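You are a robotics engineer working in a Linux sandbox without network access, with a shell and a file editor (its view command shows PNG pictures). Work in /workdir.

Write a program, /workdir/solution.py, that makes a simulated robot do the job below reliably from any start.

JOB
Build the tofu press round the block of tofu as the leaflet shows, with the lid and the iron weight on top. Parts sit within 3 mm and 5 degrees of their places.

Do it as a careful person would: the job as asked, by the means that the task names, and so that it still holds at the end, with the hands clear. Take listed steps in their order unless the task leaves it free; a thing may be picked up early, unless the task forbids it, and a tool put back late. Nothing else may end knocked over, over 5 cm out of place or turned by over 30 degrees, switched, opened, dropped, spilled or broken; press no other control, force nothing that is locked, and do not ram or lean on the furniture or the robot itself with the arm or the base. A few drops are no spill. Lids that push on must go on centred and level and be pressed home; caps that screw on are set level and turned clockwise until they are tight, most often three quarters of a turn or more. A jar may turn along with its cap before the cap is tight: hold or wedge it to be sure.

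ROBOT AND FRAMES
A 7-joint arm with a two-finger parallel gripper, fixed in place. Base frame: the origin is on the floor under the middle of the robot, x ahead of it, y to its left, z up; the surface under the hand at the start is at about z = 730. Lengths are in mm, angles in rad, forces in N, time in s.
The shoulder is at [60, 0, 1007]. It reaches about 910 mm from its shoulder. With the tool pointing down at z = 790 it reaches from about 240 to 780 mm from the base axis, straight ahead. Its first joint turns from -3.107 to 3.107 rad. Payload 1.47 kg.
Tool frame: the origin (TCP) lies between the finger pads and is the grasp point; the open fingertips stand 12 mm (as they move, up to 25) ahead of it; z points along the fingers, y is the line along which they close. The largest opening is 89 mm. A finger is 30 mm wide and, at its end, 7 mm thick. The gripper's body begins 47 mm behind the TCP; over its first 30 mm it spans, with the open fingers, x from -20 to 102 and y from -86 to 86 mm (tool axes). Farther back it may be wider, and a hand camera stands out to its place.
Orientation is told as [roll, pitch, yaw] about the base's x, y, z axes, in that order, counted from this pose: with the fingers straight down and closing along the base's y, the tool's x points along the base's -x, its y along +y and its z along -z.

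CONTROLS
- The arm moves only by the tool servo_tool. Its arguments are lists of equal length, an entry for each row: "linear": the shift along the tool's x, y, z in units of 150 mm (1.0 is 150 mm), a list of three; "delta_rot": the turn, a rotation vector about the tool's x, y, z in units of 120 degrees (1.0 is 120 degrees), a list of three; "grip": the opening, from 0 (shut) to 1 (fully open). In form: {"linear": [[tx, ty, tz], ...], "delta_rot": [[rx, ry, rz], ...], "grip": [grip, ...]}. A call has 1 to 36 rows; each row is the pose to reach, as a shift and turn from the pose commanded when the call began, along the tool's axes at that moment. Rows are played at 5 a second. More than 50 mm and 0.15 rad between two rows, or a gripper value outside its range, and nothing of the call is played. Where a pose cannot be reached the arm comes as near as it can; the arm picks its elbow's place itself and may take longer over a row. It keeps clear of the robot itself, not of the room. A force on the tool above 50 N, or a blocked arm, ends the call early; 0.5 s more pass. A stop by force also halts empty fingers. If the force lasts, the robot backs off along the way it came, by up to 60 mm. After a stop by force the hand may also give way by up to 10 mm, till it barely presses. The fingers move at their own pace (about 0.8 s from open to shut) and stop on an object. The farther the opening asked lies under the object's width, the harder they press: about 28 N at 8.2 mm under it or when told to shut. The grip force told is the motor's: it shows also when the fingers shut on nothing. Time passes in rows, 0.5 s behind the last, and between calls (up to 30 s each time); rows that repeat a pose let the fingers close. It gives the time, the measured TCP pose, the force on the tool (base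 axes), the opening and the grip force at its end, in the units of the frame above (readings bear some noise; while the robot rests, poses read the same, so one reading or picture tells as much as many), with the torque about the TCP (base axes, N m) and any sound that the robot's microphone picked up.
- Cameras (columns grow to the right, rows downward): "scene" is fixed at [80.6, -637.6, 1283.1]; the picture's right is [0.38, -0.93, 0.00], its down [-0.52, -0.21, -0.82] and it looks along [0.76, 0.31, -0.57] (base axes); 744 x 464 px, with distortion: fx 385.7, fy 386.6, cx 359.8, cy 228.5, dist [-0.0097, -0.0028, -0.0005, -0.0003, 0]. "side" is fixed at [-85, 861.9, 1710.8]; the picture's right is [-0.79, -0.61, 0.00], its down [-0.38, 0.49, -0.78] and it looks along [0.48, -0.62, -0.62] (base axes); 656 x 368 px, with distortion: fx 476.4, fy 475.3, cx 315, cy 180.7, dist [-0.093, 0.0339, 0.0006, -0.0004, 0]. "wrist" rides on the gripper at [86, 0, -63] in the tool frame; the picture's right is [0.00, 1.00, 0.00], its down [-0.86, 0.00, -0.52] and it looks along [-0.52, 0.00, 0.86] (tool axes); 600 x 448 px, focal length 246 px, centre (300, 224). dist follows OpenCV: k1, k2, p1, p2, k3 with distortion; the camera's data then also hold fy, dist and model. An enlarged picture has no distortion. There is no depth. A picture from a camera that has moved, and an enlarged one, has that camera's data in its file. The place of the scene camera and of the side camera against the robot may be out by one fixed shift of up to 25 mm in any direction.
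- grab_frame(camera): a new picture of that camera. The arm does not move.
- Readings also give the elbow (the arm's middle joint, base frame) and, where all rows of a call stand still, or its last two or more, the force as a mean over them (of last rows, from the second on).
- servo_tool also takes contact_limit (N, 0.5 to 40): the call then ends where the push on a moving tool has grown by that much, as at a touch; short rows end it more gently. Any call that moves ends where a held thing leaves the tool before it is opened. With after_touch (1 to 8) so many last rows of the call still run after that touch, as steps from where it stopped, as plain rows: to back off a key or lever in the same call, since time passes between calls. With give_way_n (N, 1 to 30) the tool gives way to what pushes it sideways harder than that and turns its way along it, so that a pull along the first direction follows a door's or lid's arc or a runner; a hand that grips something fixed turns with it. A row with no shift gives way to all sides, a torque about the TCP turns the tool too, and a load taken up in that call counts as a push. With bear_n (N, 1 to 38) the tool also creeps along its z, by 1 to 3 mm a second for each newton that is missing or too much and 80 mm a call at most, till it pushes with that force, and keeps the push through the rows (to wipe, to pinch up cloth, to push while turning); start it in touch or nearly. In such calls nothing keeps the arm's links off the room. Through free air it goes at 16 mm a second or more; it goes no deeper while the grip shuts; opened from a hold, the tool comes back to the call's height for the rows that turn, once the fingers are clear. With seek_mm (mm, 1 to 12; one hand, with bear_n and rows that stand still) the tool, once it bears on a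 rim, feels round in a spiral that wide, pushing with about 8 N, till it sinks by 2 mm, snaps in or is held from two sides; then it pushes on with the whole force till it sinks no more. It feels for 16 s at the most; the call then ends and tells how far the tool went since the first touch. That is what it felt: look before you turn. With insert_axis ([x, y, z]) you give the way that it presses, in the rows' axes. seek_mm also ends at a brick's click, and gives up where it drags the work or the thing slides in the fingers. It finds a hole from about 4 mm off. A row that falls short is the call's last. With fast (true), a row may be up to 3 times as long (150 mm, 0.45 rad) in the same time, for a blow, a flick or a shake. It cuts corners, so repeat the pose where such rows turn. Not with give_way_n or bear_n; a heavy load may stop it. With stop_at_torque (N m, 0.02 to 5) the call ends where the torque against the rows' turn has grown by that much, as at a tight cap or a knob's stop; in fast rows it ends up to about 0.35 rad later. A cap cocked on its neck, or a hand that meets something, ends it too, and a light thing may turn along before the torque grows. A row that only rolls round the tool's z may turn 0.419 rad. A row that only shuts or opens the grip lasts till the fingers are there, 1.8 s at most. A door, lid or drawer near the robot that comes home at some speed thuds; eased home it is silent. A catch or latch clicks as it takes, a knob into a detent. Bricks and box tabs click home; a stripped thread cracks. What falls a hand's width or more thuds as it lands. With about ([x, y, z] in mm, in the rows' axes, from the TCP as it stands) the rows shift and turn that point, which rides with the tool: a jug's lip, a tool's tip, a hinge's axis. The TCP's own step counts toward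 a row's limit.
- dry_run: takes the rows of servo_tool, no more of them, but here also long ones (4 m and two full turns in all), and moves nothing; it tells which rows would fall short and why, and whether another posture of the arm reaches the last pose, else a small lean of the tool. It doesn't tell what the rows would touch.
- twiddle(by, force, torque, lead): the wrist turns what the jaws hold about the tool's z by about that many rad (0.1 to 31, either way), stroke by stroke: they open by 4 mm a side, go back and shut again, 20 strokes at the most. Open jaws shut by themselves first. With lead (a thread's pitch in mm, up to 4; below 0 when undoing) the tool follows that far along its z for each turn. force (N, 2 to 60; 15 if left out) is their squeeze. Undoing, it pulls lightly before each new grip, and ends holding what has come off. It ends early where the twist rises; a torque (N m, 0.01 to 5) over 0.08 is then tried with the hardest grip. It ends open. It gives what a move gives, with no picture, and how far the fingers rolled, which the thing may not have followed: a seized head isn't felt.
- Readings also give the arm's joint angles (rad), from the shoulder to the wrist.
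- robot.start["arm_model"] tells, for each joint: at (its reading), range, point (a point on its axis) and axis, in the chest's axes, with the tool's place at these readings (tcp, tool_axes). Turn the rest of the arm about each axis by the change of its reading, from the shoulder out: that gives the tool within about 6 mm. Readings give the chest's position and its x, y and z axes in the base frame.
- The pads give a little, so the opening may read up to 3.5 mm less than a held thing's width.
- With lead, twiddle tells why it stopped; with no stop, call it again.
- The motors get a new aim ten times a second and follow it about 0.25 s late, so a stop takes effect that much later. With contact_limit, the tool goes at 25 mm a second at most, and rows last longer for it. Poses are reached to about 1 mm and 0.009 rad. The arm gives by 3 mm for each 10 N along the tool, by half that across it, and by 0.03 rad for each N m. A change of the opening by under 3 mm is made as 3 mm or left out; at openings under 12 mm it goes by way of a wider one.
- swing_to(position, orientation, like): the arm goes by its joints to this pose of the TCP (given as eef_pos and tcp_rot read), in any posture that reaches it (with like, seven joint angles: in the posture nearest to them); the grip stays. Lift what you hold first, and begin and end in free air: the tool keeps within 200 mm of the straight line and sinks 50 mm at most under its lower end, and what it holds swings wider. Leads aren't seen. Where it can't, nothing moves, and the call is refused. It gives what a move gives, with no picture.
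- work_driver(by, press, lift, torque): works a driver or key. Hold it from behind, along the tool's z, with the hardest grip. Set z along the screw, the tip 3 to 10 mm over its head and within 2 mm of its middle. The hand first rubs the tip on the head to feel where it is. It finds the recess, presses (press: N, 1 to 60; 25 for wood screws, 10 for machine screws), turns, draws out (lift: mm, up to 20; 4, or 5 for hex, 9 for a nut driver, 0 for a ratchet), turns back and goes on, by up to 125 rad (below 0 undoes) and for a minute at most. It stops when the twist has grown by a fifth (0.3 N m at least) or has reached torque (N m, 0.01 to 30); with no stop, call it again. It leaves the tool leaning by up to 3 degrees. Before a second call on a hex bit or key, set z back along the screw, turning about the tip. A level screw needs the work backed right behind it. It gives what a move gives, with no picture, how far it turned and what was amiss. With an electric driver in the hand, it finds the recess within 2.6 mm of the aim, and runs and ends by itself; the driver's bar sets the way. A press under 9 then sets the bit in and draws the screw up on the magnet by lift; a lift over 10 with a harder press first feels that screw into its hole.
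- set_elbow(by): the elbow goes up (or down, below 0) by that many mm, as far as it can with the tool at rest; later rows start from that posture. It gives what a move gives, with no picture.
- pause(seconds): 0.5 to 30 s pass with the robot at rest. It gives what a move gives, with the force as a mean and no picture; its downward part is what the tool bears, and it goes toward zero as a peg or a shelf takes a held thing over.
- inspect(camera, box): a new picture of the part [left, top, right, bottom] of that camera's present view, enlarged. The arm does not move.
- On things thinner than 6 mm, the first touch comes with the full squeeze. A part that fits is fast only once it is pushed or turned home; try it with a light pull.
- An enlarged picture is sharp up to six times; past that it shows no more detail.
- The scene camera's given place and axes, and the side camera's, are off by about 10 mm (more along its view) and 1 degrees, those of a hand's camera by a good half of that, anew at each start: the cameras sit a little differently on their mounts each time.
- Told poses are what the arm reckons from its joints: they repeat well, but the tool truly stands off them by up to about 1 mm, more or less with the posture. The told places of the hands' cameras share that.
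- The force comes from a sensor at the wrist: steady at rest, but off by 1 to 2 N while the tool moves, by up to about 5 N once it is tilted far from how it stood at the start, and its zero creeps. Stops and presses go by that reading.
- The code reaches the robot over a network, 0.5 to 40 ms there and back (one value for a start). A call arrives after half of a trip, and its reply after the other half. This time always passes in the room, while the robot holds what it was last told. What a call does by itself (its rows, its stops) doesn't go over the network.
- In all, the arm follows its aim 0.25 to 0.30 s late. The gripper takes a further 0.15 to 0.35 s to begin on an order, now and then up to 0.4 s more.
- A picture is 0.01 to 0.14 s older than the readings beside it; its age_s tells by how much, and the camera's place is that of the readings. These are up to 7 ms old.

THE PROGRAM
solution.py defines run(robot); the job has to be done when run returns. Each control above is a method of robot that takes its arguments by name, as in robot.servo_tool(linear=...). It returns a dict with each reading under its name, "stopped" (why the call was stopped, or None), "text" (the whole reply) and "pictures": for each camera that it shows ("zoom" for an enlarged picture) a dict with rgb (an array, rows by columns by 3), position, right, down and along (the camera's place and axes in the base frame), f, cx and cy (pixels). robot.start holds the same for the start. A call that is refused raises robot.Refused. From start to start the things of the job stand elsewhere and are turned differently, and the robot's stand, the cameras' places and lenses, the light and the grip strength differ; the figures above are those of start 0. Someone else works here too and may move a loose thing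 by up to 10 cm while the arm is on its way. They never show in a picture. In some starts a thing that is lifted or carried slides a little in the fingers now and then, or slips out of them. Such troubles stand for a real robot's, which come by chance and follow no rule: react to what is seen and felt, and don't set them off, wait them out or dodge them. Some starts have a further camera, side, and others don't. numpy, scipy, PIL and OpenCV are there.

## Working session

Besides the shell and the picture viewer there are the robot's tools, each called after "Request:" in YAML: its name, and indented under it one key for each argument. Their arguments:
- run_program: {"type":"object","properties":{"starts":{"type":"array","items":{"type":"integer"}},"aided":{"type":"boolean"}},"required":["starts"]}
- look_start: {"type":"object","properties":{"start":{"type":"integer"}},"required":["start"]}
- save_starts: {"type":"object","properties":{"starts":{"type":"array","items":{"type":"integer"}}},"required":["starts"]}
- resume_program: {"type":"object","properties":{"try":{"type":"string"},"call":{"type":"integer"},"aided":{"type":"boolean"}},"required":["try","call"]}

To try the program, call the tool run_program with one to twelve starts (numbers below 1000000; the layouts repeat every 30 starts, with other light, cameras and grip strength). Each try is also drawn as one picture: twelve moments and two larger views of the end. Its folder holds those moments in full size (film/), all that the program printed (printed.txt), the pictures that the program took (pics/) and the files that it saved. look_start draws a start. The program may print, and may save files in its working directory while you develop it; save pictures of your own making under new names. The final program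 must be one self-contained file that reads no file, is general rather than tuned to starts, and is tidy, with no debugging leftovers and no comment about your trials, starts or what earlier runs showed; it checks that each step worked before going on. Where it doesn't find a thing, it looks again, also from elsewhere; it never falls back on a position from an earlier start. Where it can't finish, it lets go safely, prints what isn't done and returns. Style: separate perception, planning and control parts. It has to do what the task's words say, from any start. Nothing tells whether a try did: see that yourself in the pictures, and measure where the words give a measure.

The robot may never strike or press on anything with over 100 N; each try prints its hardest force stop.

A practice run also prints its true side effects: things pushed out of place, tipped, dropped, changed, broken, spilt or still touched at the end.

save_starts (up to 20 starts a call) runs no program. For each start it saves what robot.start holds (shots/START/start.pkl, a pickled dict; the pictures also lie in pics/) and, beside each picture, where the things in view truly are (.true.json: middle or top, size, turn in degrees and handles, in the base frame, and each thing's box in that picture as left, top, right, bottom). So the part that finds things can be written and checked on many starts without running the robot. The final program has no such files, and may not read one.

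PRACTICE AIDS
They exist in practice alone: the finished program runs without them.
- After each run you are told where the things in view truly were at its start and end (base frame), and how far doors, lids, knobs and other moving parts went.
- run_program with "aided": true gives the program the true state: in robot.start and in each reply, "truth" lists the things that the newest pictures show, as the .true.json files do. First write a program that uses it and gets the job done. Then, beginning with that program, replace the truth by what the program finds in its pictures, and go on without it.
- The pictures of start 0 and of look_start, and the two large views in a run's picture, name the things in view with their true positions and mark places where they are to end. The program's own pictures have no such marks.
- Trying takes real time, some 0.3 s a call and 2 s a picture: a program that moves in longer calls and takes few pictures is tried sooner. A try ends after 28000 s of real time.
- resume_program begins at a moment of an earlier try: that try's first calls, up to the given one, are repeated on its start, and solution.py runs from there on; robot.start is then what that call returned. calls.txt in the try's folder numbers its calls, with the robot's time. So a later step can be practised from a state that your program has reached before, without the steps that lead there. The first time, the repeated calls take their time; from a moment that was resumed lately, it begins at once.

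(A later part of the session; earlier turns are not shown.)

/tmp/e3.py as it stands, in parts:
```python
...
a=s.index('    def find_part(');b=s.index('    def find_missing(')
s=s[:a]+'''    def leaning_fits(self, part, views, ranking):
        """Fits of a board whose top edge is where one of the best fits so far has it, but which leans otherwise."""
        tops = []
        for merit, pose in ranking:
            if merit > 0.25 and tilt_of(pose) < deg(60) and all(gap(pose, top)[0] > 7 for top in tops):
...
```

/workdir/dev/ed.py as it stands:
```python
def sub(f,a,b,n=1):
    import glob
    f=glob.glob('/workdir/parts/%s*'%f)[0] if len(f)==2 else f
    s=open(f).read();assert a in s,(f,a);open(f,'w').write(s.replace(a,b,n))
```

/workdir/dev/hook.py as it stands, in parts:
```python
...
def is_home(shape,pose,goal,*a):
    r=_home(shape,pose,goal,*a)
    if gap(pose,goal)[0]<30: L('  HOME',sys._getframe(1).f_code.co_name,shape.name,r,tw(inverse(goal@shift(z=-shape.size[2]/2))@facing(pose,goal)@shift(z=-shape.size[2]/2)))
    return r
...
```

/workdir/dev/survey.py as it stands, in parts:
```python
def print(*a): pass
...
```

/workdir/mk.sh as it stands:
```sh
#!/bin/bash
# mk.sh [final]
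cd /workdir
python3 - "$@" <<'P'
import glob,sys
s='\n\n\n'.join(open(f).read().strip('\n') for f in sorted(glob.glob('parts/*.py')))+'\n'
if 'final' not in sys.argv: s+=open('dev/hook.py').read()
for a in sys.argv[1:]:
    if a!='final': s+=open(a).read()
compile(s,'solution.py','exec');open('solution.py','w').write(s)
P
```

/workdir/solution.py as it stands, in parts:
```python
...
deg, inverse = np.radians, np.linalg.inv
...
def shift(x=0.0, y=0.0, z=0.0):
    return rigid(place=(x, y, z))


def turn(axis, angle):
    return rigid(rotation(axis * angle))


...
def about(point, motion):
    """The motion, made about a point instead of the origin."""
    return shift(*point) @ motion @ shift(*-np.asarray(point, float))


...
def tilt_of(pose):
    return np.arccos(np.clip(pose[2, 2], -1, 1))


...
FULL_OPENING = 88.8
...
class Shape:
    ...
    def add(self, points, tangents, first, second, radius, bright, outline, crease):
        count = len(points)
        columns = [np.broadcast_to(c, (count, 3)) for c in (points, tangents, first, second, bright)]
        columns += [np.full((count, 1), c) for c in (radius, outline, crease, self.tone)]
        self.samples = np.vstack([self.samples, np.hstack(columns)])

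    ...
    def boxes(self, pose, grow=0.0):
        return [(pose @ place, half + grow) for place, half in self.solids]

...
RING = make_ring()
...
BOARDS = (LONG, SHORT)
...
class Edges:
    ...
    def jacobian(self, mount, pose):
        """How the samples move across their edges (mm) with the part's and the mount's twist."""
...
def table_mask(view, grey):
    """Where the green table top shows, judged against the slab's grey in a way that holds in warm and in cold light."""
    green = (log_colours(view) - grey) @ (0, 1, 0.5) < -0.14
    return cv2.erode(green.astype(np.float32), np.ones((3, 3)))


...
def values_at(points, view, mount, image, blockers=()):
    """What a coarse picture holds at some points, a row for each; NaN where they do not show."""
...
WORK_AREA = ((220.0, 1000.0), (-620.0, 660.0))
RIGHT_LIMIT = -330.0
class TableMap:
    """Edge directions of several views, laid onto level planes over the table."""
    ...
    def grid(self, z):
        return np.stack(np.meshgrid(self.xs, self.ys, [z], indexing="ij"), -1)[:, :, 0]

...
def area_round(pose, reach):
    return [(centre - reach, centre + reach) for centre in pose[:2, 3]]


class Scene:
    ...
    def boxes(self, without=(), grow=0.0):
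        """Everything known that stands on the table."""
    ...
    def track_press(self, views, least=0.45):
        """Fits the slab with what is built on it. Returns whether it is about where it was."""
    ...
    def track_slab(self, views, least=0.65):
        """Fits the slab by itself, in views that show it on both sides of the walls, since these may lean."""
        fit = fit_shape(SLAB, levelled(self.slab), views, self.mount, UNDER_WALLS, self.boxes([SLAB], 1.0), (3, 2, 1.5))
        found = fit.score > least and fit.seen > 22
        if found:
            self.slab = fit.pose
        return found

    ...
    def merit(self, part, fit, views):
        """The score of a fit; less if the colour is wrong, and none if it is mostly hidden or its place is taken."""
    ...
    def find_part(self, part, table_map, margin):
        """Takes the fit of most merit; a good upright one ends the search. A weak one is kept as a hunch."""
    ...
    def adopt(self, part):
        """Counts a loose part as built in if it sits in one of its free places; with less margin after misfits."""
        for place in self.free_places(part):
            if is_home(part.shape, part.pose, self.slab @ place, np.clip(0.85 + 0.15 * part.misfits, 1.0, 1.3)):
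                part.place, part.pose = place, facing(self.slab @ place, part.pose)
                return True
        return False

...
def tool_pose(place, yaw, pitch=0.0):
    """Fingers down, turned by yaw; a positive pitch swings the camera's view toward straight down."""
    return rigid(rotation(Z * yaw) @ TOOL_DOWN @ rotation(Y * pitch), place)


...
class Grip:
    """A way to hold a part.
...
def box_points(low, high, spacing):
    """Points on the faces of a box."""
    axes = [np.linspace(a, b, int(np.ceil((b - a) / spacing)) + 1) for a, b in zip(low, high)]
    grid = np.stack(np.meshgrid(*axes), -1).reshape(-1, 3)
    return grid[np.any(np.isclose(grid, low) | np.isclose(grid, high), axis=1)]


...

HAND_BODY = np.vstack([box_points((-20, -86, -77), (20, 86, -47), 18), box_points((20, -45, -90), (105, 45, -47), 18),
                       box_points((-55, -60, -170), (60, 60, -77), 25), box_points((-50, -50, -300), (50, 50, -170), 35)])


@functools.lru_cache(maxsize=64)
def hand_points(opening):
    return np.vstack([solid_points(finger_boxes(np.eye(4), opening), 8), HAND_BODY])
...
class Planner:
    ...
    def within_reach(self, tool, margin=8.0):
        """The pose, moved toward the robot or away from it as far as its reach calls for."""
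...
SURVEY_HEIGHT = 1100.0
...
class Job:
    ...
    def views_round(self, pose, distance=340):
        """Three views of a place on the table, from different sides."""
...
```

```bash
cd /workdir; cat parts/80_*.py
```

```text
# =============================================================================
# The job
# =============================================================================

SURVEY = ((-30, 90), (-330, 90), (-250, 270), (30, 270), (330, 270), (250, 90))
SLAB_VIEWS = ((90, -25, 290), (130, 10, 230), (180, 0, 290), (270, -25, 290), (270, 30, 270))
SURVEY_HEIGHT = 1100.0
CARRY_HEIGHT = 118.0
LOOKING_OPENING = 14.0
TOFU_SQUEEZE = 7.0
LIGHT_TOUCH = 2.0
MAX_MOVES = 60


class Job:
    def __init__(self, robot):
        self.arm = Arm(robot)
        self.scene = Scene()
        self.planner = Planner(self.scene, self.arm.kinematics)
        self.surveyed = False
        self.part = self.grip = self.purpose = self.grasp = None
        self.holding, self.unloaded, self.mishaps = False, 0.0, 0

    # ---- moving

    def fingers_hold(self):
        """Whether the part is between the fingers. Tofu is held so lightly that its weight has to tell."""
        arm, width = self.arm, self.grip.width
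        if self.part.shape is TOFU:
            return arm.reading["grasp_force"] > 0.8 or self.unloaded - arm.force[2] > 1.8
        return arm.reading["grasp_force"] > 1.5 and -5 < arm.width - width < 6

    def felt(self, stopped):
        """Follows the held part through a move, and notices when it is gone."""
        if self.holding:
            self.part.pose = self.arm.pose @ inverse(self.grasp)
            if not self.fingers_hold():
                self.arm.settle()
            if not self.fingers_hold():
                self.holding = False
                raise Trouble(f"the {self.part.name} slipped out of the fingers")
        return stopped

    def follow(self, path):
        stopped = self.felt(self.arm.follow(path))
        if stopped == FELL_SHORT:
            self.unfold()
        if stopped:
            raise Trouble(f"a move ended early ({stopped})")

    def is_high(self):
        return self.arm.pose[2, 3] > self.scene.table + 220

    def unfold(self):
        """Brings a twisted arm back into its plain posture, high over the table. At a joint's end it rises bit by bit."""
        arm = self.arm
        for _ in range(40):
            path = self.planner.rise(arm.aim, max(SURVEY_HEIGHT - arm.pose[2, 3], 1))
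            if self.felt(arm.follow(path, contact_limit=10.0)) != FELL_SHORT or self.is_high():
                break
            self.felt(arm.follow([raised(righted(arm.aim, 0.2), 4)], contact_limit=10.0))
        if self.is_high():
            outward = unit(arm.pose[:2, 3])
            arm.swing(tool_pose((*outward * 480, SURVEY_HEIGHT), np.arctan2(-outward[1], -outward[0])))
            self.felt(None)

    def go(self, target):
        path = self.planner.route(self.arm.aim, target, self.arm.opening, self.part if self.holding else None)
        if path is None:
            raise Trouble("there is no clear way")
        self.follow(path)

    def creep(self, target, limit):
        """A short straight move that ends at a touch. Returns whether there was one."""
        arm, before = self.arm, self.arm.force
        stopped = self.felt(arm.follow(arm.kinematics.path(arm.aim, target, 5), contact_limit=limit))
        return bool(stopped) or np.linalg.norm(arm.force - before) > limit

    def rise(self, height):
        if height > 1:
            self.follow(self.planner.rise(self.arm.aim, height))

    # ---- looking

    def look(self, shape, pose, margin=12.0):
        return self.arm.close_up(shape.corners(pose), self.scene.mount, margin)

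    def wide_view(self):
        view = self.arm.picture()
        if self.holding:
            view.load = self.part.shape.boxes(view.tool @ inverse(self.grasp), 4.0)
        return view

    def stand_back(self):
        """Rises for wide views. Empty fingers are then nearly shut, so that they hide the least."""
        self.rise(self.scene.table + 220 - self.arm.pose[2, 3])
        if not self.holding:
            self.arm.opening = LOOKING_OPENING

    def survey(self, nudge=0.0):
        """Wide views of the whole table."""
        arm, views = self.arm, []
        self.stand_back()
        self.follow(self.planner.rise(arm.aim, max(SURVEY_HEIGHT - arm.pose[2, 3], 1), 30))
        for y, yaw in SURVEY:
            pose = self.planner.within_reach(tool_pose((540 + nudge, y, SURVEY_HEIGHT - abs(nudge)), deg(yaw + nudge / 4)))
            if self.surveyed or not arm.swing(pose):
                self.go(pose)
            self.surveyed = True
            views.append(self.wide_view())
        return views

    def views_round(self, pose, distance=340):
        """Three views of a place on the table, from different sides."""
        self.stand_back()
        point, views = np.array([pose[0, 3], max(pose[1, 3], RIGHT_LIMIT), self.scene.table + 40]), []
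        for yaw in np.arctan2(point[1], point[0]) + deg([100, 180, 260]):
            self.go(self.planner.within_reach(view_pose(point, yaw, 0, distance, 0.5 if self.holding else 0.25)))
            views.append(self.wide_view())
        return views

    def calibrate(self):
        """Finds the slab, and with it the camera's mount. Returns the map of the table."""
        scene = self.scene
        for nudge in (0, 60, -60):
            wide_views, close_views = self.survey(nudge), []
            if scene.spot_slab(wide_views):
                for yaw, pitch, distance in SLAB_VIEWS:
                    self.go(self.planner.within_reach(view_pose(scene.slab[:3, 3], deg(yaw), deg(pitch), distance)))
                    close_views.append(self.look(SLAB, scene.slab, 25))
                if scene.calibrate(close_views, wide_views):
                    return TableMap(wide_views, scene.mount)
        raise Stuck("the slab was not found")

    def search_on(self, views=()):
        """Surveys the table anew, and looks closer at hunches, for as long as something has no known place."""
        scene = self.scene
        for nudge in (60, -60, 0):
            if scene.missing():
                scene.find_missing(TableMap([*views, *self.survey(nudge)], scene.mount))
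                views = ()
            for part in scene.loose():
                if part.pose is None and part.hunch is not None:
                    scene.find_part(part, TableMap(self.views_round(part.hunch), scene.mount, area_round(part.hunch, 120)), 0.0)
        if scene.missing():
            raise Stuck(f"the {scene.missing()[0]} was not found")

    def take_stock(self, pose):
        """Looks afresh at everything round a place where something went amiss."""
        scene, held = self.scene, self.part if self.holding else None
        views = self.views_round(pose)
        table_map = TableMap(views, scene.mount, area_round(pose, 250))
        scene.forget_moved(views, pose, held)
        scene.find_missing(table_map, margin=0.1)
        if not scene.press_lost:
            scene.forget_knocked(views)
        self.search_on(views)
        for part in scene.loose():
            if part is not held and part.shape is scene.loose()[0].shape:
                scene.adopt(part)

    def sight(self, part, views):
        """Fits a loose part afresh; if it lies askew, to the earlier views as well."""
        views.append(self.look(part.shape, part.pose, 20))
        fit = self.scene.track(part, views[-1:])
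        if fit.score < 0.55:
            raise Trouble(f"the {part.name} is not where it was")
        if tilt_of(fit.pose) > deg(10) and len(views) > 1:
            fit = self.scene.track(part, views, fit.pose, NEAR_REACHES)
        turned, part.pose = gap(part.pose, fit.pose)[1], fit.pose
        if turned > deg(90):
            raise Trouble(f"the {part.name} lies the other way up")

    def sight_held(self):
        """Finds how the part lies between the fingers. Returns whether it was made out."""
        part = self.part
        view = self.look(part.shape, part.pose)
        self.felt(None)
        fit = self.scene.track_held(part, view, self.grip)
        if fit is None or fit.score < 0.4:
            return False
        part.pose, self.grasp = fit.pose, inverse(fit.pose) @ view.tool
        return True

    def sight_press(self):
        """Fits the press afresh from where the hand is. Returns the views that show it, if there are any."""
        views = [self.look(SLAB, self.scene.slab)]
        return views if self.scene.track_press(views) else []

    def sight_press_from_above(self):
        """From straight above, an error in height does not pass for one sideways."""
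        scene = self.scene
        for _ in range(2):
            self.rise(scene.table + 150 - self.arm.pose[2, 3])
            self.go(self.planner.overhead_view())
            views = self.sight_press()
            if views:
                scene.track_slab(views)
                return views
            self.take_stock(scene.slab)
        return self.sight_press_from_round()

    def sight_press_from_round(self):
        views = self.views_round(self.scene.slab, 270)
        self.scene.track_press(views)
        self.scene.track_slab(views)
        return views

    # ---- taking and letting go

    def approach(self, part, grip):
        """Brings the open fingers round a part, looking at it on the way."""
        self.arm.opening, views = grip.opening, []
        for distance in (120, 50, 18)[:2 + grip.shallow]:
            self.go(self.planner.within_reach(backed(grip.tool(part), distance), 3))
            self.sight(part, views)
        if not self.arm.kinematics.reaches(grip.tool(part), 0.0):
            raise Trouble(f"the {part.name} lies farther off than it seemed")
        if self.creep(grip.tool(part), 3.0) and gap(self.arm.pose, grip.tool(part))[0] > 3.5:
            raise Trouble(f"the fingers met something on their way to the {part.name}")

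    def take(self):
        arm, part, grip = self.arm, self.part, self.grip
        part.failed_grips.append(grip.pose)
        self.approach(part, grip)
        self.unloaded = arm.force[2]
        if arm.grip(grip.width - TOFU_SQUEEZE if part.shape is TOFU else 0) or not self.fingers_hold():
            arm.grip(arm.opening)
        if not self.fingers_hold():
            arm.grip(grip.opening)
            raise Trouble(f"the {part.name} is not between the fingers")
        part.failed_grips.pop()
        part.pose, grip.settle = part.pose @ grip.settle, np.eye(4)
        self.holding, self.grasp, self.mishaps = True, inverse(part.pose) @ arm.pose, 0

    def lift(self):
        self.rise(self.scene.table + CARRY_HEIGHT - self.part.corners()[:, 2].min())
        self.sight_held()

    def release(self):
        """Opens the fingers and draws them back the way they came."""
        parting, self.holding, self.grip = self.grip.parting, False, None
        self.arm.let_go(parting)
        self.creep(self.planner.within_reach(backed(self.arm.aim, 30), 1), 8.0)
        self.rise(45)

    def drag(self):
        """Slides the tofu nearer. Where it only shifts in the fingers, the move goes on."""
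        arm = self.arm
        end = self.planner.best_drag(self.part, self.grip, self.grasp)[1]
        for _ in range(0 if end is None else 8):
            stopped = arm.follow(arm.kinematics.path(arm.aim, end, 8, inverse(self.grasp)), contact_limit=8.0)
            self.part.pose = arm.pose @ inverse(self.grasp)
            if not stopped or "left the tool" not in stopped or not self.fingers_hold():
                break
        self.release()

    def set_down(self):
        """Sets the held part on a bare spot of the table, from where it can be taken with a better grip."""
        rests = (self.planner.best_rest(self.part, self.grip, grasp)[1] for grasp in (self.grasp, self.grip.pose))
        rest = next((rest for rest in rests if rest is not None), None)
        if rest is None:
            raise Stuck(f"there is no place to set the {self.part.name} down")
        if self.arm.twisted:
            self.unfold()
        self.go(self.planner.within_reach(raised(rest, 90) @ self.grasp))
        for height in (30, 8):
            self.sight_held()
            self.creep(raised(rest, height) @ self.grasp, 3.0)
        self.felt(self.arm.lower(self.arm.aim, 16, LIGHT_TOUCH))
        self.release()
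        self.part.pose = rest
        if np.abs(rest[2, :3]).max() < 0.99:
            self.part.pose = None
            self.take_stock(rest)

    def rub(self, part, move):
        """Draws the shut fingertips over a part's upper face, so that it slides with them."""
        arm, tool = self.arm, self.planner.best_touch(part, move)[1]
        if tool is None:
            raise Stuck(f"the {part.name} cannot be reached")
        arm.opening, steps = 0, max(10, int(np.linalg.norm(move) / 4.2))
        self.go(raised(tool, 45))
        if not self.creep(tool, 3.0) or arm.pose[2, 3] < tool[2, 3] + 8:
            arm.lower(arm.aim, 12, LIGHT_TOUCH)
            arm.rub(np.outer(np.clip(np.arange(-4, steps + 3) / steps, 0, 1), move), 3.5)
        self.rise(50)

    def shove(self):
        """Slides a part that cannot be gripped where it lies into the open. Either way it is then looked for anew."""
        part, move = self.part, self.planner.best_shove(self.part)[1]
        part.shoves, self.mishaps = part.shoves + 1, 0
        if part.shoves > 5:
            raise Stuck(f"the {part.name} cannot be gripped where it lies")
        if move is not None:
            self.rub(part, move)
            part.pose = shift(*move) @ part.pose
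        expected, part.pose = part.pose, None
        self.take_stock(expected)

    # ---- building in

    def line_up(self, choice, height):
        """Holds the part at a height over its place, as the pictures of both show it."""
        for _ in range(4):
            if self.creep(raised(self.planner.goal(*choice), height) @ self.grasp, 3.0):
                return False
            if not (self.sight_held() and self.sight_press()):
                return False
            distance, angle = gap(self.part.pose, raised(self.planner.goal(*choice), height))
            if distance < 2.0 and angle < 0.012:
                return True
        return distance < 3.0 and angle < 0.025

    def seat(self, choice, beside):
        """Lowers the part till it bears, wiggling it if it catches, and looks whether it is home."""
        arm, part, goal, handling = self.arm, self.part, self.planner.goal(*choice), HANDLING[self.part.shape]
        foot = -Z * (SLOT_DEPTH if part.shape is SHORT else part.shape.size[2])
        miss = carry(goal, foot) + beside - carry(part.pose, foot)
        top = rigid(arm.aim[:3, :3], arm.pose[:3, 3] + miss * (1, 1, 0))
        floor = top[2, 3] + miss[2] - handling.overshoot
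        self.felt(arm.lower(top, top[2, 3] - floor, LIGHT_TOUCH))
        for radius in (1.8, 2.4):
            if part.shape is not TOFU and arm.pose[2, 3] > top[2, 3] - 11:
                self.felt(arm.wiggle(radius, 2.5))
        if part.shape in BOARDS or arm.pose[2, 3] > floor + 3:
            self.felt(arm.lower(arm.aim, max(arm.pose[2, 3] - floor, 1.5), handling.push))
        if part.shape in (LID, RING) and is_home(part.shape, part.pose, goal):
            return True
        return self.sight_held() and self.sight_press() and is_home(part.shape, part.pose, self.planner.goal(*choice))

    def insert(self):
        """Puts the held part into its place. Returns False if that cannot be done with this grip.

        A part that stays caught is tried again a little toward its lower side.
        """
        part, hovers, beside = self.part, HANDLING[self.part.shape].hovers, np.zeros(3)
        for _ in range(5):
            choice = self.planner.best_place(part, self.grip, self.grasp)[1]
            if choice is None:
                break
            self.go(self.planner.within_reach(raised(self.planner.goal(*choice), hovers[0] + 25) @ self.grasp, 3))
            if not self.sight_press():
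                self.take_stock(self.scene.slab)
            elif all(self.line_up(choice, height) for height in hovers):
                if self.seat(choice, beside):
                    self.release()
                    return True
                if part.shape is not TOFU and tilt_of(part.pose) > deg(1):
                    beside += 1.3 * unit(part.pose[:3, 2] * (1, 1, 0))
            self.lift()
        return False

    def check(self, part):
        """Looks whether the part that was let go sits in its place; if in doubt, from other sides too."""
        scene = self.scene
        views = self.sight_press_from_above() if part.shape in (LID, RING) else self.sight_press()
        if not scene.confirm(part, views) and not scene.confirm(part, views + self.sight_press_from_round()):
            part.misfits += 1
            raise Trouble(f"the {part.name} does not sit in its place")

    def sight_tofu(self):
        """Looks straight down into the press; if in doubt, from other sides too. Returns the tofu's miss."""
        views = self.sight_press_from_above()
        miss = self.scene.tofu_miss(views)
        return self.scene.tofu_miss(views + self.sight_press_from_round()) if miss is None else miss

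    def centre_tofu(self):
        """Sees to it that the tofu lies in the middle, clear of where the boards go down.

        It gives a little before it follows the fingers; how much, each nudge tells.
        """
        tofu, give, way = self.scene.tofu, 2.8, NONE
        for allowed in (1.7, 1.2, 1.4, 1.6, 1.8, 2.2, 2.6):
            miss = self.sight_tofu()
            if miss is None:
                tofu.place = tofu.pose = None
                raise Trouble("the tofu is no longer on the slab")
            if np.linalg.norm(miss) < allowed:
                return
            give, way = np.clip(give - 0.8 * miss @ way, 1.0, 6.0), -unit(miss)
            self.rub(tofu, give * way - miss)
        raise Trouble("the tofu is not in the middle")

    def inspect_press(self):
        """A last look from all sides, with the hand clear."""
        scene, views = self.scene, self.sight_press_from_round()
        for part in (*scene.boards, scene.ring):
            if not (scene.track_seated(part, views) and is_home(part.shape, part.pose, scene.slab @ part.place, 1.35)):
                part.place = None
                raise Stuck(f"the {part.name} has left its place")

    # ---- the order of work

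    def choose(self):
        """The next part in the leaflet's order, and how to grip it; of two like boards, the easier one."""
        loose = self.scene.loose()
        plans = [(*self.planner.plan(part), part) for part in loose if part.shape is loose[0].shape]
        _, self.grip, self.purpose, self.part = min(plans, key=lambda plan: plan[0])

    def move(self):
        """Takes the next part, unless one is still in the fingers, and brings it a step on."""
        if not self.holding:
            if self.arm.twisted:
                self.unfold()
            self.search_on()
            if self.scene.tofu_shows():
                self.centre_tofu()
            self.choose()
            if self.purpose == SHOVE or (self.mishaps >= 4 and self.planner.best_shove(self.part)[1] is not None):
                self.shove()
                return
            self.take()
        if self.purpose == DRAG:
            self.drag()
            return
        self.lift()
        if self.purpose == INSERT and self.mishaps < 4 and self.insert():
            self.check(self.part)
        else:
            self.purpose = REST
            self.set_down()

    def draw_back(self):
        """Frees the fingers of whatever is still between them."""
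        arm = self.arm
        if self.grip and arm.opening < self.grip.parting:
            arm.grip(min(max(self.grip.parting, arm.width + 10), FULL_OPENING))
        self.creep(self.planner.within_reach(backed(arm.aim, 40), 1), 10.0)

    def recover(self):
        """After a mishap with empty fingers: draws back and finds out where things are now."""
        self.draw_back()
        self.take_stock(self.scene.slab if self.part.pose is None else self.part.pose)

    def explore(self):
        scene = self.scene
        table_map = self.calibrate()
        scene.spots = table_map.bare_spots(scene.table, scene.grey)
        scene.find_missing(table_map)
        self.search_on()

    def build(self):
        unsure = False
        for _ in range(MAX_MOVES):
            try:
                if unsure:
                    self.recover()
                    unsure = False
                if not self.scene.loose():
                    self.inspect_press()
                    return
                self.move()
            except Trouble as trouble:
                print(f"Trying again: {trouble}.")
                self.mishaps += 1
                unsure = not self.holding
        raise Stuck("too many tries failed")

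    def give_up(self):
        """Leaves the hand empty and clear of the table."""
        arm = self.arm
        with contextlib.suppress(Trouble, Stuck):
            if self.holding and self.purpose != DRAG:
                self.lift()
                self.set_down()
        with contextlib.suppress(Trouble):
            if self.holding:
                arm.follow(arm.kinematics.path(arm.aim, raised(arm.aim, -350), 5), contact_limit=3.0)
                self.release()
            self.draw_back()
            arm.follow(self.planner.rise(arm.aim, 100))


def run(robot):
    job = Job(robot)
    try:
        job.explore()
        job.build()
        print("Done: the press is built, with the lid and the weight on top.")
    except (Stuck, Trouble) as reason:
        job.give_up()
        print(f"Not done, because {reason}. Not in place:", ", ".join(part.name for part in job.scene.loose()))
```

```bash
cd /workdir; cat runs/069_start185/printed.txt | tail -8; grep -n -i -B12 -A8 "does not sit" runs/069_start185/log.txt | cut -c1-200 | head -60
```

```text
Trying again: a move ended early (stopped in row 4: the held thing left the tool; the commanded pose is now the measured one).
Trying again: the lid does not sit in its place.
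Done: the press is built, with the lid and the weight on top.
393-  fit357 track_slab slab sc 0.92 n 37 [396.28 -14.92 756.22] yaw 119.57 tilt 0.01 d (-0.06 -0.06 0.17 | -0.00 -0.01 0.02) true [397.0, -15.0, 743.0] 120.0 top 756.0
394-  fit358 fit_seated lid sc 0.83 n 76 [396.59 -17.25 813.96] yaw 119.21 tilt 2.77 d (-2.60 0.18 -2.88 | 0.02 2.65 -0.35) true [396.0, -15.0, 839.0] -60.0 top 874.0
395-  HOME adopt lid False (-2.46 0.83 -2.25 | -0.46 2.74 -0.35)
396-> views_round lid
397-   #320 servo rows 1  t456.4 pos [338.3 -46.8 951.2] F [-0.1 -0.6 -0.5] w 29.5 gf 0.0   err (0.36 -0.43 -0.65 | -0.23 -0.10 0.17)
398-   #321 servo rows 20  t460.9 pos [395.2  -6.7 966.1] F [-0.1 -0.4 -0.6] w 13.7 gf 0.0   err (0.28 0.10 0.01 | -0.16 0.24 -0.13)
399-   #324 servo rows 15  t465.7 pos [388.  -14.4 966. ] F [-0.1 -0.8 -0.4] w 13.7 gf 0.1   err (-0.25 0.23 0.12 | 0.03 0.18 -0.23)
400-   #327 servo rows 15  t470.5 pos [395.1 -21.9 965.5] F [ 0.1 -0.9 -0.6] w 13.7 gf 0.0   err (0.63 0.30 0.64 | 0.06 0.14 0.01)
401-  fit359 track_press press sc 0.61 n 1397 [396.43 -14.67 757.08] yaw 119.67 tilt 0.24 d (0.15 -0.26 0.86 | -0.06 0.24 0.09) 
402-  fit360 track_slab slab sc 0.78 n 87 [396.48 -14.95 756.48] yaw 119.57 tilt 0.01 d (-0.26 0.10 -0.60 | -0.00 -0.00 -0.09) 
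403-  fit361 fit_seated lid sc 0.59 n 236 [396.55 -17.66 816.33] yaw 119.15 tilt 3.21 d (-0.45 0.21 2.36 | 0.48 0.47 -0.05) 
404-  HOME adopt lid False (-2.72 1.27 -0.14 | 0.02 3.21 -0.42)
405:! Trouble in check the lid does not sit in its place
406-> recover lid
407-> draw_back lid
408-   #330 servo rows 10 {'contact_limit': 10.0} t474.5 pos [ 394.4  -22.1 1006.1] F [-0.3 -0.5 -0.5] w 13.7 gf 0.0   err (0.13 -0.47 -0.14 | 0.04 0.10 0.12)
409-> take_stock lid
410-> views_round lid
411-   #331 servo rows 28  t480.7 pos [ 398.1  -29.  1032.9] F [ 0.  -0.5 -0.5] w 13.7 gf 0.0   err (-0.23 0.14 0.23 | 0.07 0.08 0.11)
412-   #334 servo rows 15  t485.5 pos [ 408.9  -17.9 1032.8] F [-0.1 -0.4 -0.4] w 13.7 gf 0.1   err (0.10 0.14 0.34 | -0.09 -0.05 0.00)
413-   #337 servo rows 15  t490.3 pos [ 399.5   -5.  1033.1] F [-0.3 -0.4 -0.8] w 13.7 gf 0.0   err (0.44 0.11 0.03 | -0.06 0.01 0.07)
```

```bash
cd /workdir; cat runs/069_start188/printed.txt | tail -8; grep -n -i -B12 -A8 "does not sit" runs/069_start188/log.txt | cut -c1-200 | head -60; cat dev/hook.py | head -80
```

```text
Trying again: the ring weight does not sit in its place.
Done: the press is built, with the lid and the weight on top.
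401-  fit279 track_slab slab sc 0.94 n 38 [671.23 120.23 755.26] yaw 11.96 tilt 0.01 d (-0.06 0.03 0.14 | -0.01 -0.01 0.01) true [671.0, 121.0, 743.0] -168.0 top 756.0
402-  fit280 fit_seated ring weight sc 0.90 n 62 [671.05 122.23 845.24] yaw -62.98 tilt 0.19 d (-0.65 0.58 -0.22 | 0.04 0.25 0.00) true [671.0, 123.0, 831.0] -3.0 top 846.0
403-  HOME adopt ring weight False (0.29 1.95 -0.02 | -0.04 -0.18 -74.94)
404-> views_round ring weight
405-   #287 servo rows 1  t461.2 pos [658.4 185.1 948.5] F [ 0.3 -0.2 -0.1] w 68.0 gf 0.0   err (0.45 -0.29 0.16 | 0.13 -0.10 0.06)
406-   #288 servo rows 5  t462.8 pos [669.  127.1 964.5] F [ 0.  -0.5 -0.2] w 14.0 gf 0.1   err (0.75 0.16 0.39 | 0.08 0.01 0.08)
407-   #291 servo rows 15  t467.7 pos [663.8 118.3 964.3] F [-0.3 -0.3 -0.1] w 14.0 gf 0.0   err (0.00 0.50 0.59 | -0.11 -0.04 -0.03)
408-   #294 servo rows 15  t472.6 pos [671.8 112.  964.9] F [-0.1 -0.3 -0.1] w 14.0 gf 0.0   err (-0.09 0.08 -0.05 | -0.07 -0.10 0.11)
409-  fit281 track_press press sc 0.66 n 1676 [671.10 119.67 755.51] yaw 12.00 tilt 0.19 d (-0.24 -0.51 0.25 | -0.13 -0.11 0.03) 
410-  fit282 track_slab slab sc 0.80 n 97 [670.98 119.67 755.22] yaw 12.01 tilt 0.02 d (-0.11 0.02 -0.29 | 0.01 -0.01 0.01) 
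411-  fit283 fit_seated ring weight sc 0.80 n 226 [671.02 122.05 844.79] yaw -63.26 tilt 0.72 d (0.16 -0.11 -0.45 | 0.10 -0.53 -0.28) 
412-  HOME adopt ring weight False (0.64 2.17 -0.43 | -0.32 -0.71 -75.27)
413:! Trouble in check the ring weight does not sit in its place
414-> recover ring weight
415-> draw_back ring weight
416-   #297 servo rows 11 {'contact_limit': 10.0} t477.0 pos [ 671.8  112.2 1005.1] F [ 0.  -0.3 -0.2] w 14.0 gf 0.0   err (0.11 0.07 -0.24 | -0.17 -0.08 0.19)
417-> take_stock ring weight
418-> views_round ring weight
419-   #298 servo rows 28  t483.2 pos [ 675.6  110.6 1031.9] F [ 0.1 -0.4  0. ] w 14.0 gf 0.0   err (0.05 0.12 -0.04 | -0.10 0.02 0.07)
420-   #301 servo rows 15  t488.1 pos [ 683.6  123.5 1032.2] F [-0.3 -0.5 -0.2] w 14.0 gf 0.1   err (0.10 0.73 -0.35 | -0.12 -0.10 0.02)
421-   #304 servo rows 15  t493.0 pos [ 671.8  133.7 1031.8] F [ 0.  -0.5 -0.1] w 14.0 gf 0.0   err (-0.45 0.40 0.06 | 0.05 0.01 0.04)


# ---- development only
import pickle,time,traceback,sys
np.set_printoptions(precision=2,suppress=True,linewidth=220)
_J=[];_LOG=[];_PICS=[];_FITS=[]
def L(*a): _LOG.append(' '.join(str(x) for x in a))
def show(T): return '[%.2f %.2f %.2f] yaw %.2f tilt %.2f'%(*T[:3,3],np.degrees(yaw_of(T)),np.degrees(tilt_of(T)))
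def tw(T):
    s=untwist(T);return '(%.2f %.2f %.2f | %.2f %.2f %.2f)'%(*s[:3],*np.degrees(s[3:]))
class Rec:
    def __init__(s,robot): s.r=robot;s.start=robot.start;s.Refused=robot.Refused;s.n=0;s.width=robot.start['width'];s.truth=None;s.known={}
    def __getattr__(s,name):
        def f(**kw):
            r=getattr(s.r,name)(**kw);s.n+=1;s.width=r.get('width',s.width)
            if name in('servo_tool','swing_to'):
                t=r['text'];snd=[l for l in t.split('\n') if 'sound' in l.lower() or 'heard' in l.lower()]
                L('   #%d %s rows %d %s t%.1f pos %s F %s w %.1f gf %.1f %s %s'%(s.n,name[:5],len(kw.get('grip',[])),{k:v for k,v in kw.items() if k not in('linear','delta_rot','grip','position','orientation','like','insert_axis')} or '',r['time_s'],np.array(r['eef_pos']),np.array(r['ft_force']),r['width'],r['grasp_force'],r['stopped'] or '',snd or ''));_J.append((s.n,*r['joint angles'],*r['eef_pos'],*r['elbow']))
            for p in (r.get('pictures') or {}).values():
                q={k:v for k,v in p.items() if k!='rgb'};q['png']=cv2.imencode('.png',p['rgb'])[1]
                _PICS.append(dict(tag='',n=s.n,pic=q,width=s.width,zoom=name=='inspect',truth=r.get('truth')));s.truth=r.get('truth')
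            if name in('grab_frame','inspect'):
                for t in r.get('truth') or []:
                    k=s.known.setdefault(t['name'],[])
                    if k and min(np.linalg.norm(np.array(t['centre'])-c) for c in k)>6: L('   TRUTH',t['name'],t['centre'],t.get('yaw'),'tilt',t.get('tilt'))
                    k.append(t['centre'])
            return r
        return f
_vi=View.__init__
def _v(self,p,o,*a): _vi(self,p,o,*a);self.idx=len(_PICS)-1
View.__init__=_v
_fs=fit_shape
def fit_shape(shape,guess,views,mount,freedom,blockers=(),*a,**k):
    f=_fs(shape,guess,views,mount,freedom,blockers,*a,**k)
    who=sys._getframe(1).f_code.co_name
    _FITS.append(dict(name=shape.name,samples=None if shape in (SLAB,TOFU,LONG,SHORT,LID,RING,LEAFLET) else shape.samples.astype('f4'),solids=shape.solids,guess=guess,pose=f.pose,mount=f.mount,views=[v.idx for v in views],blockers=list(blockers),freedom=freedom,score=f.score,who=who,a=a,k=k))
    if who=='track_slab': _FITS[-1]['who']='alone'
    if who=='track_held' and freedom is not UNMOVED and getattr(_fs,'last',-9)==views[0].idx and f.score<=_fs.best+.02: return f
    _fs.last=views[0].idx;_fs.best=f.score
    if who=='<listcomp>': who='astray'
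    if who not in('search','sight_slab') or f.score>.45:
        tr=''
        for t in (_PICS[views[-1].idx]['truth'] or []) if len(views)<3 else []:
            if (shape.name.split()[0] in t['name'] and 'plate' not in t['name'] or shape.name=='press' and 'slab' in t['name']) and np.hypot(*(np.array(t['centre'][:2])-f.pose[:2,3]))<25: tr='true %s %s top %s'%(t['centre'],t.get('yaw'),t['foot_top_z'][1])
        L('  fit%d %s %s sc %.2f n %.0f %s d %s %s'%(len(_FITS)-1,who,shape.name,f.score,f.seen,show(f.pose),tw(inverse(guess)@f.pose),tr))
    return f
def _wrap(name):
    g=getattr(Job,name)
    def h(self,*a,**k):
        L('>',name,self.part.name if self.part else '',*([self.purpose,'w%.1f'%self.grip.width,'grasp '+tw(self.grip.pose@rigid(TOOL_DOWN))+tw(self.grip.settle),'spare %.0f'%self.arm.kinematics.spare_reach(self.grip.tool(self.part)),show(self.part.pose)] if name=='take' else []))
        try: return g(self,*a,**k)
        except (Trouble,Stuck) as e: L('! Trouble in',name,e);raise
    setattr(Job,name,h)
for _n in [n for n in vars(Job) if not n.startswith('_') and callable(vars(Job)[n]) and n not in('felt','is_high','follow','go','look','sight_held','sight_press','sight','build','explore','creep','rise','stand_back','line_up','choose','approach','release','fingers_hold','move','lift','wide_view','search_on','sight_tofu','sight_press_from_above','sight_press_from_round','centre_tofu')]: _wrap(_n)
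_home=is_home
def is_home(shape,pose,goal,*a):
    r=_home(shape,pose,goal,*a)
    if gap(pose,goal)[0]<30: L('  HOME',sys._getframe(1).f_code.co_name,shape.name,r,tw(inverse(goal@shift(z=-shape.size[2]/2))@facing(pose,goal)@shift(z=-shape.size[2]/2)))
    return r
_tm=Scene.tofu_miss
def _tmm(self,views):
    r=_tm(self,views);t={t['name']:t['centre'] for t in _PICS[-1]['truth'] or []}
    L('  TOFU',r,np.array(t['firm tofu block'][:2])-t['grooved stone slab'][:2] if 'firm tofu block' in t and 'grooved stone slab' in t else '');return r
Scene.tofu_miss=_tmm
_SNAPS=[]
_mv=Job.move
def _move(self):
    sc=self.scene;lit=lambda a:None if a is None else np.asarray(a).tolist()
    if not self.holding:
        _SNAPS.append((self.arm.robot.n,dict(mount=lit(sc.mount),table=float(sc.table),slab=lit(sc.slab),rack=lit(sc.rack),leaflet=lit(sc.leaflet),grey=lit(sc.grey),spots=[(float(r),lit(p)) for r,p in sc.spots],
          parts=[(lit(p.pose),None if p.place is None else [q is p.place for q in p.places].index(True)) for p in sc.parts],model=self.arm.robot.start['arm_model'],chest=lit(self.arm.robot.start['chest position']),opening=float(self.arm.opening))))
        L('SNAP',self.arm.robot.n)
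    return _mv(self)
Job.move=_move
_play=Arm.play
def _p(self,poses,*a,**k):
    r=_play(self,poses,*a,**k);_LOG[-1]+=' err '+tw(inverse(poses[-1])@self.pose);return r
Arm.play=_p
_run=run
def run(robot):
```

```bash
cd /workdir; cp -r parts parts_bak69; ./mk.sh final; python3 - <<'P'
import ast,re,collections
s=open('solution.py').read();t=ast.parse(s)
words=collections.Counter(re.findall(r'[A-Za-z_][A-Za-z_0-9]*',s))
defs=set()
for n in ast.walk(t):
    if isinstance(n,(ast.FunctionDef,ast.ClassDef)): defs.add(n.name)
    if isinstance(n,ast.Name) and isinstance(n.ctx,ast.Store): defs.add(n.id)
    if isinstance(n,ast.Attribute) and isinstance(n.ctx,ast.Store): defs.add(n.attr)
    if isinstance(n,ast.arg): defs.add(n.arg)
loads=collections.Counter()
for n in ast.walk(t):
    if isinstance(n,ast.Name) and isinstance(n.ctx,ast.Load): loads[n.id]+=1
    if isinstance(n,ast.Attribute) and isinstance(n.ctx,ast.Load): loads[n.attr]+=1
print('never loaded',sorted(d for d in defs if not loads[d]))
# unused args / locals per function
for f in ast.walk(t):
    if isinstance(f,ast.FunctionDef):
        ld={n.id for n in ast.walk(f) if isinstance(n,ast.Name) and isinstance(n.ctx,ast.Load)}
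        st={n.id for n in ast.walk(f) if isinstance(n,ast.Name) and isinstance(n.ctx,ast.Store)}|{a.arg for a in f.args.args}
        u=st-ld-{'_','self'}
        if u: print(f.name,u)
L=s.split('\n');print(len(L))
for i,l in enumerate(L):
    if len(l)>120: print(i+1,len(l),l.strip()[:150])
P
grep -n -i -E "trial|start [0-9]|debug|earlier run|TODO|open\(|truth" solution.py; python3 -c "import pyflakes" 
```

```text
never loaded ['_', '__init__', '__len__', 'sums']
add_view {'sums', 'count'}
2380
205 126 """The pose of the part, turned like `attitude`, with its middle over the origin and its lowest corner at a height."""
521 121 weights = np.vstack([e.weight[:, None] * np.c_[np.ones(len(e)), e.jacobian(mount, pose)[:, :2] ** 2] for e in found])
564 124 """The log colours, each taken against the table top near it so that the light drops out; and where glare hides them."""
567 126 small = cv2.resize(np.dstack([colours * bare[..., None], bare]), None, fx=0.25, fy=0.25, interpolation=cv2.INTER_AREA)
666 124 votes = np.hstack([values_at(grid.reshape(-1, 3), view, self.mount, table_mask(view, grey)) for view in self.views])
671 121 room *= 4 * self.CELL * (np.abs(np.hypot(grid[..., 0], grid[..., 1]) - 510) < 110) * (grid[..., 1] > RIGHT_LIMIT)
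740 124 off_table = np.any([np.abs(ground[:, k] - np.mean(span)) > np.ptp(span) / 2 for k, span in enumerate(WORK_AREA)], 0)
786 121 steps = self.random.normal(0, scale, (len(parents), 6)) * (np.arange(len(parents)) >= self.KEPT)[:, None]
873 138 return np.hypot(*miss[:2]) < (1.8 if shape is RING else 2.2) and -4.5 < miss[2] < 2.3 and angle < deg(1.6 if shape in BOARDS else 3.5)
1028 121 """Finds how the hand camera sits on its mount, and the table's height, from the views of the slab that agree."""
1081 123 """Whether a part in this pose would be sunk in the table or another thing, or be a board that is known already."""
1087 126 others = [board.shape.boxes(board.pose, 2.0) for board in self.boards if board is not part and board.pose is not None]
1122 123 merged = sorted([*ranking, *((self.merit(part, fit, views), fit.pose) for fit in fits)], key=lambda pair: -pair[0])
1160 124 self.press_lost = not (self.track_press(views) or self.track_slab(views, 0.42) or self.track_press(views, 0.35))
1164 121 self.racked = [(b, place) for b, place in places if tilt_of(place) < 0.1 and np.abs(place[:3, 3]).max() < 85]
1178 123 if fit.seen > 60 and (fit.score < 0.4 or not is_home(board.shape, fit.pose, self.slab @ board.place, 2.2)):
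1433 123 """Grips across the thickness of a part that stands or leans on an edge; by the fingertips, if little of it is free."""
1447 123 yield Grip(shape, edge @ shift(offset - bite.mean()) @ pose, width, opening, opening, cost, shallow=depth < 15)
1464 121 yield Grip(tofu, end @ pose, width, FULL_OPENING, FULL_OPENING, cost, about(end[:3, 3], turn(Z, deg(slant))))
1486 122 box_points((-55, -60, -170), (60, 60, -77), 25), box_points((-50, -50, -300), (50, 50, -170), 35)])
1620 122 """The (cost, attitude) pairs in which a held part can be left: upright, flat, or leaning so that it tips flat."""
1682 122 """A shift that brings a part into the open, and within easy reach. A board on its edge can only go lengthways."""
1775 127 """Whether the upper arm or the forearm has rolled far, or the wrist bends back: joints may then come to their ends."""
1951 122 """Brings a twisted arm back into its plain posture, high over the table. At a joint's end it rises bit by bit."""
2002 123 pose = self.planner.within_reach(tool_pose((540 + nudge, y, SURVEY_HEIGHT - abs(nudge)), deg(yaw + nudge / 4)))
2040 128 scene.find_part(part, TableMap(self.views_round(part.hunch), scene.mount, area_round(part.hunch, 120)), 0.0)Traceback (most recent call last):
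  File "<string>", line 1, in <module>
    import pyflakes
ModuleNotFoundError: No module named 'pyflakes'
```

```bash
cd /workdir; export PYTHONPATH=$PYTHONPATH:/workdir:/workdir/dev; cat dev/ed.py; python3 - <<'P'
from ed import sub
sub('20','"""The pose of the part, turned like `attitude`, with its middle over the origin and its lowest corner at a height."""',
 '"""The part, turned like `attitude`, with its middle over the origin and its lowest corner at a height."""')
sub('30','''    weights = np.vstack([e.weight[:, None] * np.c_[np.ones(len(e)), e.jacobian(mount, pose)[:, :2] ** 2] for e in found])''',
'''    weights = np.vstack([e.weight[:, None] * np.c_[np.ones(len(e)), e.jacobian(mount, pose)[:, :2] ** 2]
                         for e in found])''')
sub('35','"""The log colours, each taken against the table top near it so that the light drops out; and where glare hides them."""',
 '"""The log colours, taken against the table top nearby so that the light drops out; and where there is glare."""')
sub('35','''        small = cv2.resize(np.dstack([colours * bare[..., None], bare]), None, fx=0.25, fy=0.25, interpolation=cv2.INTER_AREA)''',
'''        weighted = np.dstack([colours * bare[..., None], bare])
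        small = cv2.resize(weighted, None, fx=0.25, fy=0.25, interpolation=cv2.INTER_AREA)''')
sub('40','''        votes = np.hstack([values_at(grid.reshape(-1, 3), view, self.mount, table_mask(view, grey)) for view in self.views])''',
'''        votes = np.hstack([values_at(grid.reshape(-1, 3), view, self.mount, table_mask(view, grey))
                           for view in self.views])''')
sub('40','''        room *= 4 * self.CELL * (np.abs(np.hypot(grid[..., 0], grid[..., 1]) - 510) < 110) * (grid[..., 1] > RIGHT_LIMIT)''',
'''        in_reach = (np.abs(np.hypot(grid[..., 0], grid[..., 1]) - 510) < 110) & (grid[..., 1] > RIGHT_LIMIT)
        room *= 4 * self.CELL * in_reach''')
sub('40','''        off_table = np.any([np.abs(ground[:, k] - np.mean(span)) > np.ptp(span) / 2 for k, span in enumerate(WORK_AREA)], 0)''',
'''        off_table = np.any(np.abs(ground[:, :2] - np.mean(WORK_AREA, axis=1)) > np.ptp(WORK_AREA, axis=1) / 2, axis=1)''')
sub('40','''                steps = self.random.normal(0, scale, (len(parents), 6)) * (np.arange(len(parents)) >= self.KEPT)[:, None]''',
'''                steps = self.random.normal(0, scale, (len(parents), 6))
                steps[:self.KEPT] = 0''')
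sub('45','''    return np.hypot(*miss[:2]) < (1.8 if shape is RING else 2.2) and -4.5 < miss[2] < 2.3 and angle < deg(1.6 if shape in BOARDS else 3.5)''',
'''    centred = np.hypot(*miss[:2]) < (1.8 if shape is RING else 2.2)
    return centred and -4.5 < miss[2] < 2.3 and angle < deg(1.6 if shape in BOARDS else 3.5)''')
sub('45','''"""Finds how the hand camera sits on its mount, and the table's height, from the views of the slab that agree."""''',
'''"""Finds the hand camera's mount and the table's height, from those views of the slab that agree."""''')
sub('45','''"""Whether a part in this pose would be sunk in the table or another thing, or be a board that is known already."""''',
'''"""Whether a part in this pose would be sunk in the table or in another thing, or be a board already known."""''')
sub('45','''        others = [board.shape.boxes(board.pose, 2.0) for board in self.boards if board is not part and board.pose is not None]''',
'''        others = [board.shape.boxes(board.pose, 2.0) for board in self.boards
                  if board is not part and board.pose is not None]''')
sub('45','''        merged = sorted([*ranking, *((self.merit(part, fit, views), fit.pose) for fit in fits)], key=lambda pair: -pair[0])''',
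'''        new = [(self.merit(part, fit, views), fit.pose) for fit in fits]
        merged = sorted(ranking + new, key=lambda pair: -pair[0])''')
sub('45','''            self.press_lost = not (self.track_press(views) or self.track_slab(views, 0.42) or self.track_press(views, 0.35))''',
'''            found = self.track_press(views) or self.track_slab(views, 0.42) or self.track_press(views, 0.35)
            self.press_lost = not found''')
sub('45','''            self.racked = [(b, place) for b, place in places if tilt_of(place) < 0.1 and np.abs(place[:3, 3]).max() < 85]''',
'''            self.racked = [(board, place) for board, place in places
                           if tilt_of(place) < 0.1 and np.abs(place[:3, 3]).max() < 85]''')
sub('45','''                if fit.seen > 60 and (fit.score < 0.4 or not is_home(board.shape, fit.pose, self.slab @ board.place, 2.2)):''',
'''                stands = fit.score >= 0.4 and is_home(board.shape, fit.pose, self.slab @ board.place, 2.2)
                if fit.seen > 60 and not stands:''')
sub('45','''"""Counts a loose part as built in if it sits in one of its free places; with less margin after misfits."""''',
'''"""Counts a loose part as built in if it sits in a free place. Each misfit uses up some of the margin."""''')
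sub('55','''"""Grips across the thickness of a part that stands or leans on an edge; by the fingertips, if little of it is free."""''',
'''"""Grips across the thickness of a part that stands or leans on an edge; shallow, if little of it is free."""''')
sub('55','''            yield Grip(shape, edge @ shift(offset - bite.mean()) @ pose, width, opening, opening, cost, shallow=depth < 15)''',
'''            yield Grip(shape, edge @ shift(offset - bite.mean()) @ pose, width, opening, opening, cost,
                       shallow=depth < 15)''')
sub('55','''            yield Grip(tofu, end @ pose, width, FULL_OPENING, FULL_OPENING, cost, about(end[:3, 3], turn(Z, deg(slant))))''',
'''            settle = about(end[:3, 3], turn(Z, deg(slant)))
            yield Grip(tofu, end @ pose, width, FULL_OPENING, FULL_OPENING, cost, settle)''')
sub('60','''HAND_BODY = np.vstack([box_points((-20, -86, -77), (20, 86, -47), 18), box_points((20, -45, -90), (105, 45, -47), 18),
                       box_points((-55, -60, -170), (60, 60, -77), 25), box_points((-50, -50, -300), (50, 50, -170), 35)])''',
'''HAND_BODY = np.vstack([
    box_points((-20, -86, -77), (20, 86, -47), 18),
    box_points((20, -45, -90), (105, 45, -47), 18),
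    box_points((-55, -60, -170), (60, 60, -77), 25),
    box_points((-50, -50, -300), (50, 50, -170), 35),
])''')
sub('60','''"""The (cost, attitude) pairs in which a held part can be left: upright, flat, or leaning so that it tips flat."""''',
'''"""The (cost, attitude) pairs to leave a held part in: upright, flat, or leaning so that it tips flat."""''')
sub('60','''"""A shift that brings a part into the open, and within easy reach. A board on its edge can only go lengthways."""''',
'''"""A shift that brings a part into the open and within easy reach. A board on edge only goes lengthways."""''')
sub('70','''"""Whether the upper arm or the forearm has rolled far, or the wrist bends back: joints may then come to their ends."""''',
'''"""Whether the upper arm or the forearm has rolled far, or the wrist bends back, toward a joint's end."""''')
sub('80','''"""Brings a twisted arm back into its plain posture, high over the table. At a joint's end it rises bit by bit."""''',
'''"""Brings a twisted arm into its plain posture, high over the table. At a joint's end it rises bit by bit."""''')
sub('80','''            pose = self.planner.within_reach(tool_pose((540 + nudge, y, SURVEY_HEIGHT - abs(nudge)), deg(yaw + nudge / 4)))''',
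'''            place = (540 + nudge, y, SURVEY_HEIGHT - abs(nudge))
            pose = self.planner.within_reach(tool_pose(place, deg(yaw + nudge / 4)))''')
sub('80','''                    scene.find_part(part, TableMap(self.views_round(part.hunch), scene.mount, area_round(part.hunch, 120)), 0.0)''',
'''                    close_map = TableMap(self.views_round(part.hunch), scene.mount, area_round(part.hunch, 120))
                    scene.find_part(part, close_map, 0.0)''')
P
./mk.sh final; awk 'length>120' solution.py | wc -l; sed -n '/^def run(robot)/,$p' dev/hook.py; cat sm
```

```text
def sub(f,a,b,n=1):
    import glob
    f=glob.glob('/workdir/parts/%s*'%f)[0] if len(f)==2 else f
    s=open(f).read();assert a in s,(f,a);open(f,'w').write(s.replace(a,b,n))
0
def run(robot):
    t0=time.time()
    try: _run(Rec(robot))
    except Exception: L(traceback.format_exc());print(traceback.format_exc()[-600:])
    finally:
        L('real',time.time()-t0);open('log.txt','w').write('\n'.join(_LOG));pickle.dump(dict(pics=_PICS,fits=_FITS),open('log.pkl','wb'));np.save('joints.npy',np.array(_J));pickle.dump(_SNAPS,open('snaps.pkl','wb'))
#!/bin/bash
# sm RUN... : short summary
for r in "$@"; do echo "== $r"; grep -E "^> (take|nudge_tofu|seat|take_stock|unfold|survey|views_round|set_down|drag|give_up)|^!|HOME|bear_n|left the tool|sound|Traceback|Error|^real" /workdir/runs/$r/log.txt | sed -E 's/\(0.00 0.00 0.00 \| 0.00 0.00 0.00\)//; s/ servo rows / r/; s/ err .*//; s/ yaw .*//; s/\.([0-9])[0-9]/.\1/g' | awk '/^> seat/{n++;next} /^!/{t=$0; sub(/^! Trouble in [a-z_]* /,"",t); if(t==l)next; l=t; print; next} {l=""} /HOME (adopt|inspect_press) .* True/&&!V{next} {print}' V=$V | cut -c1-150; done
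```

```bash
cd /workdir; ./mk.sh
```

```text
(no output)
```

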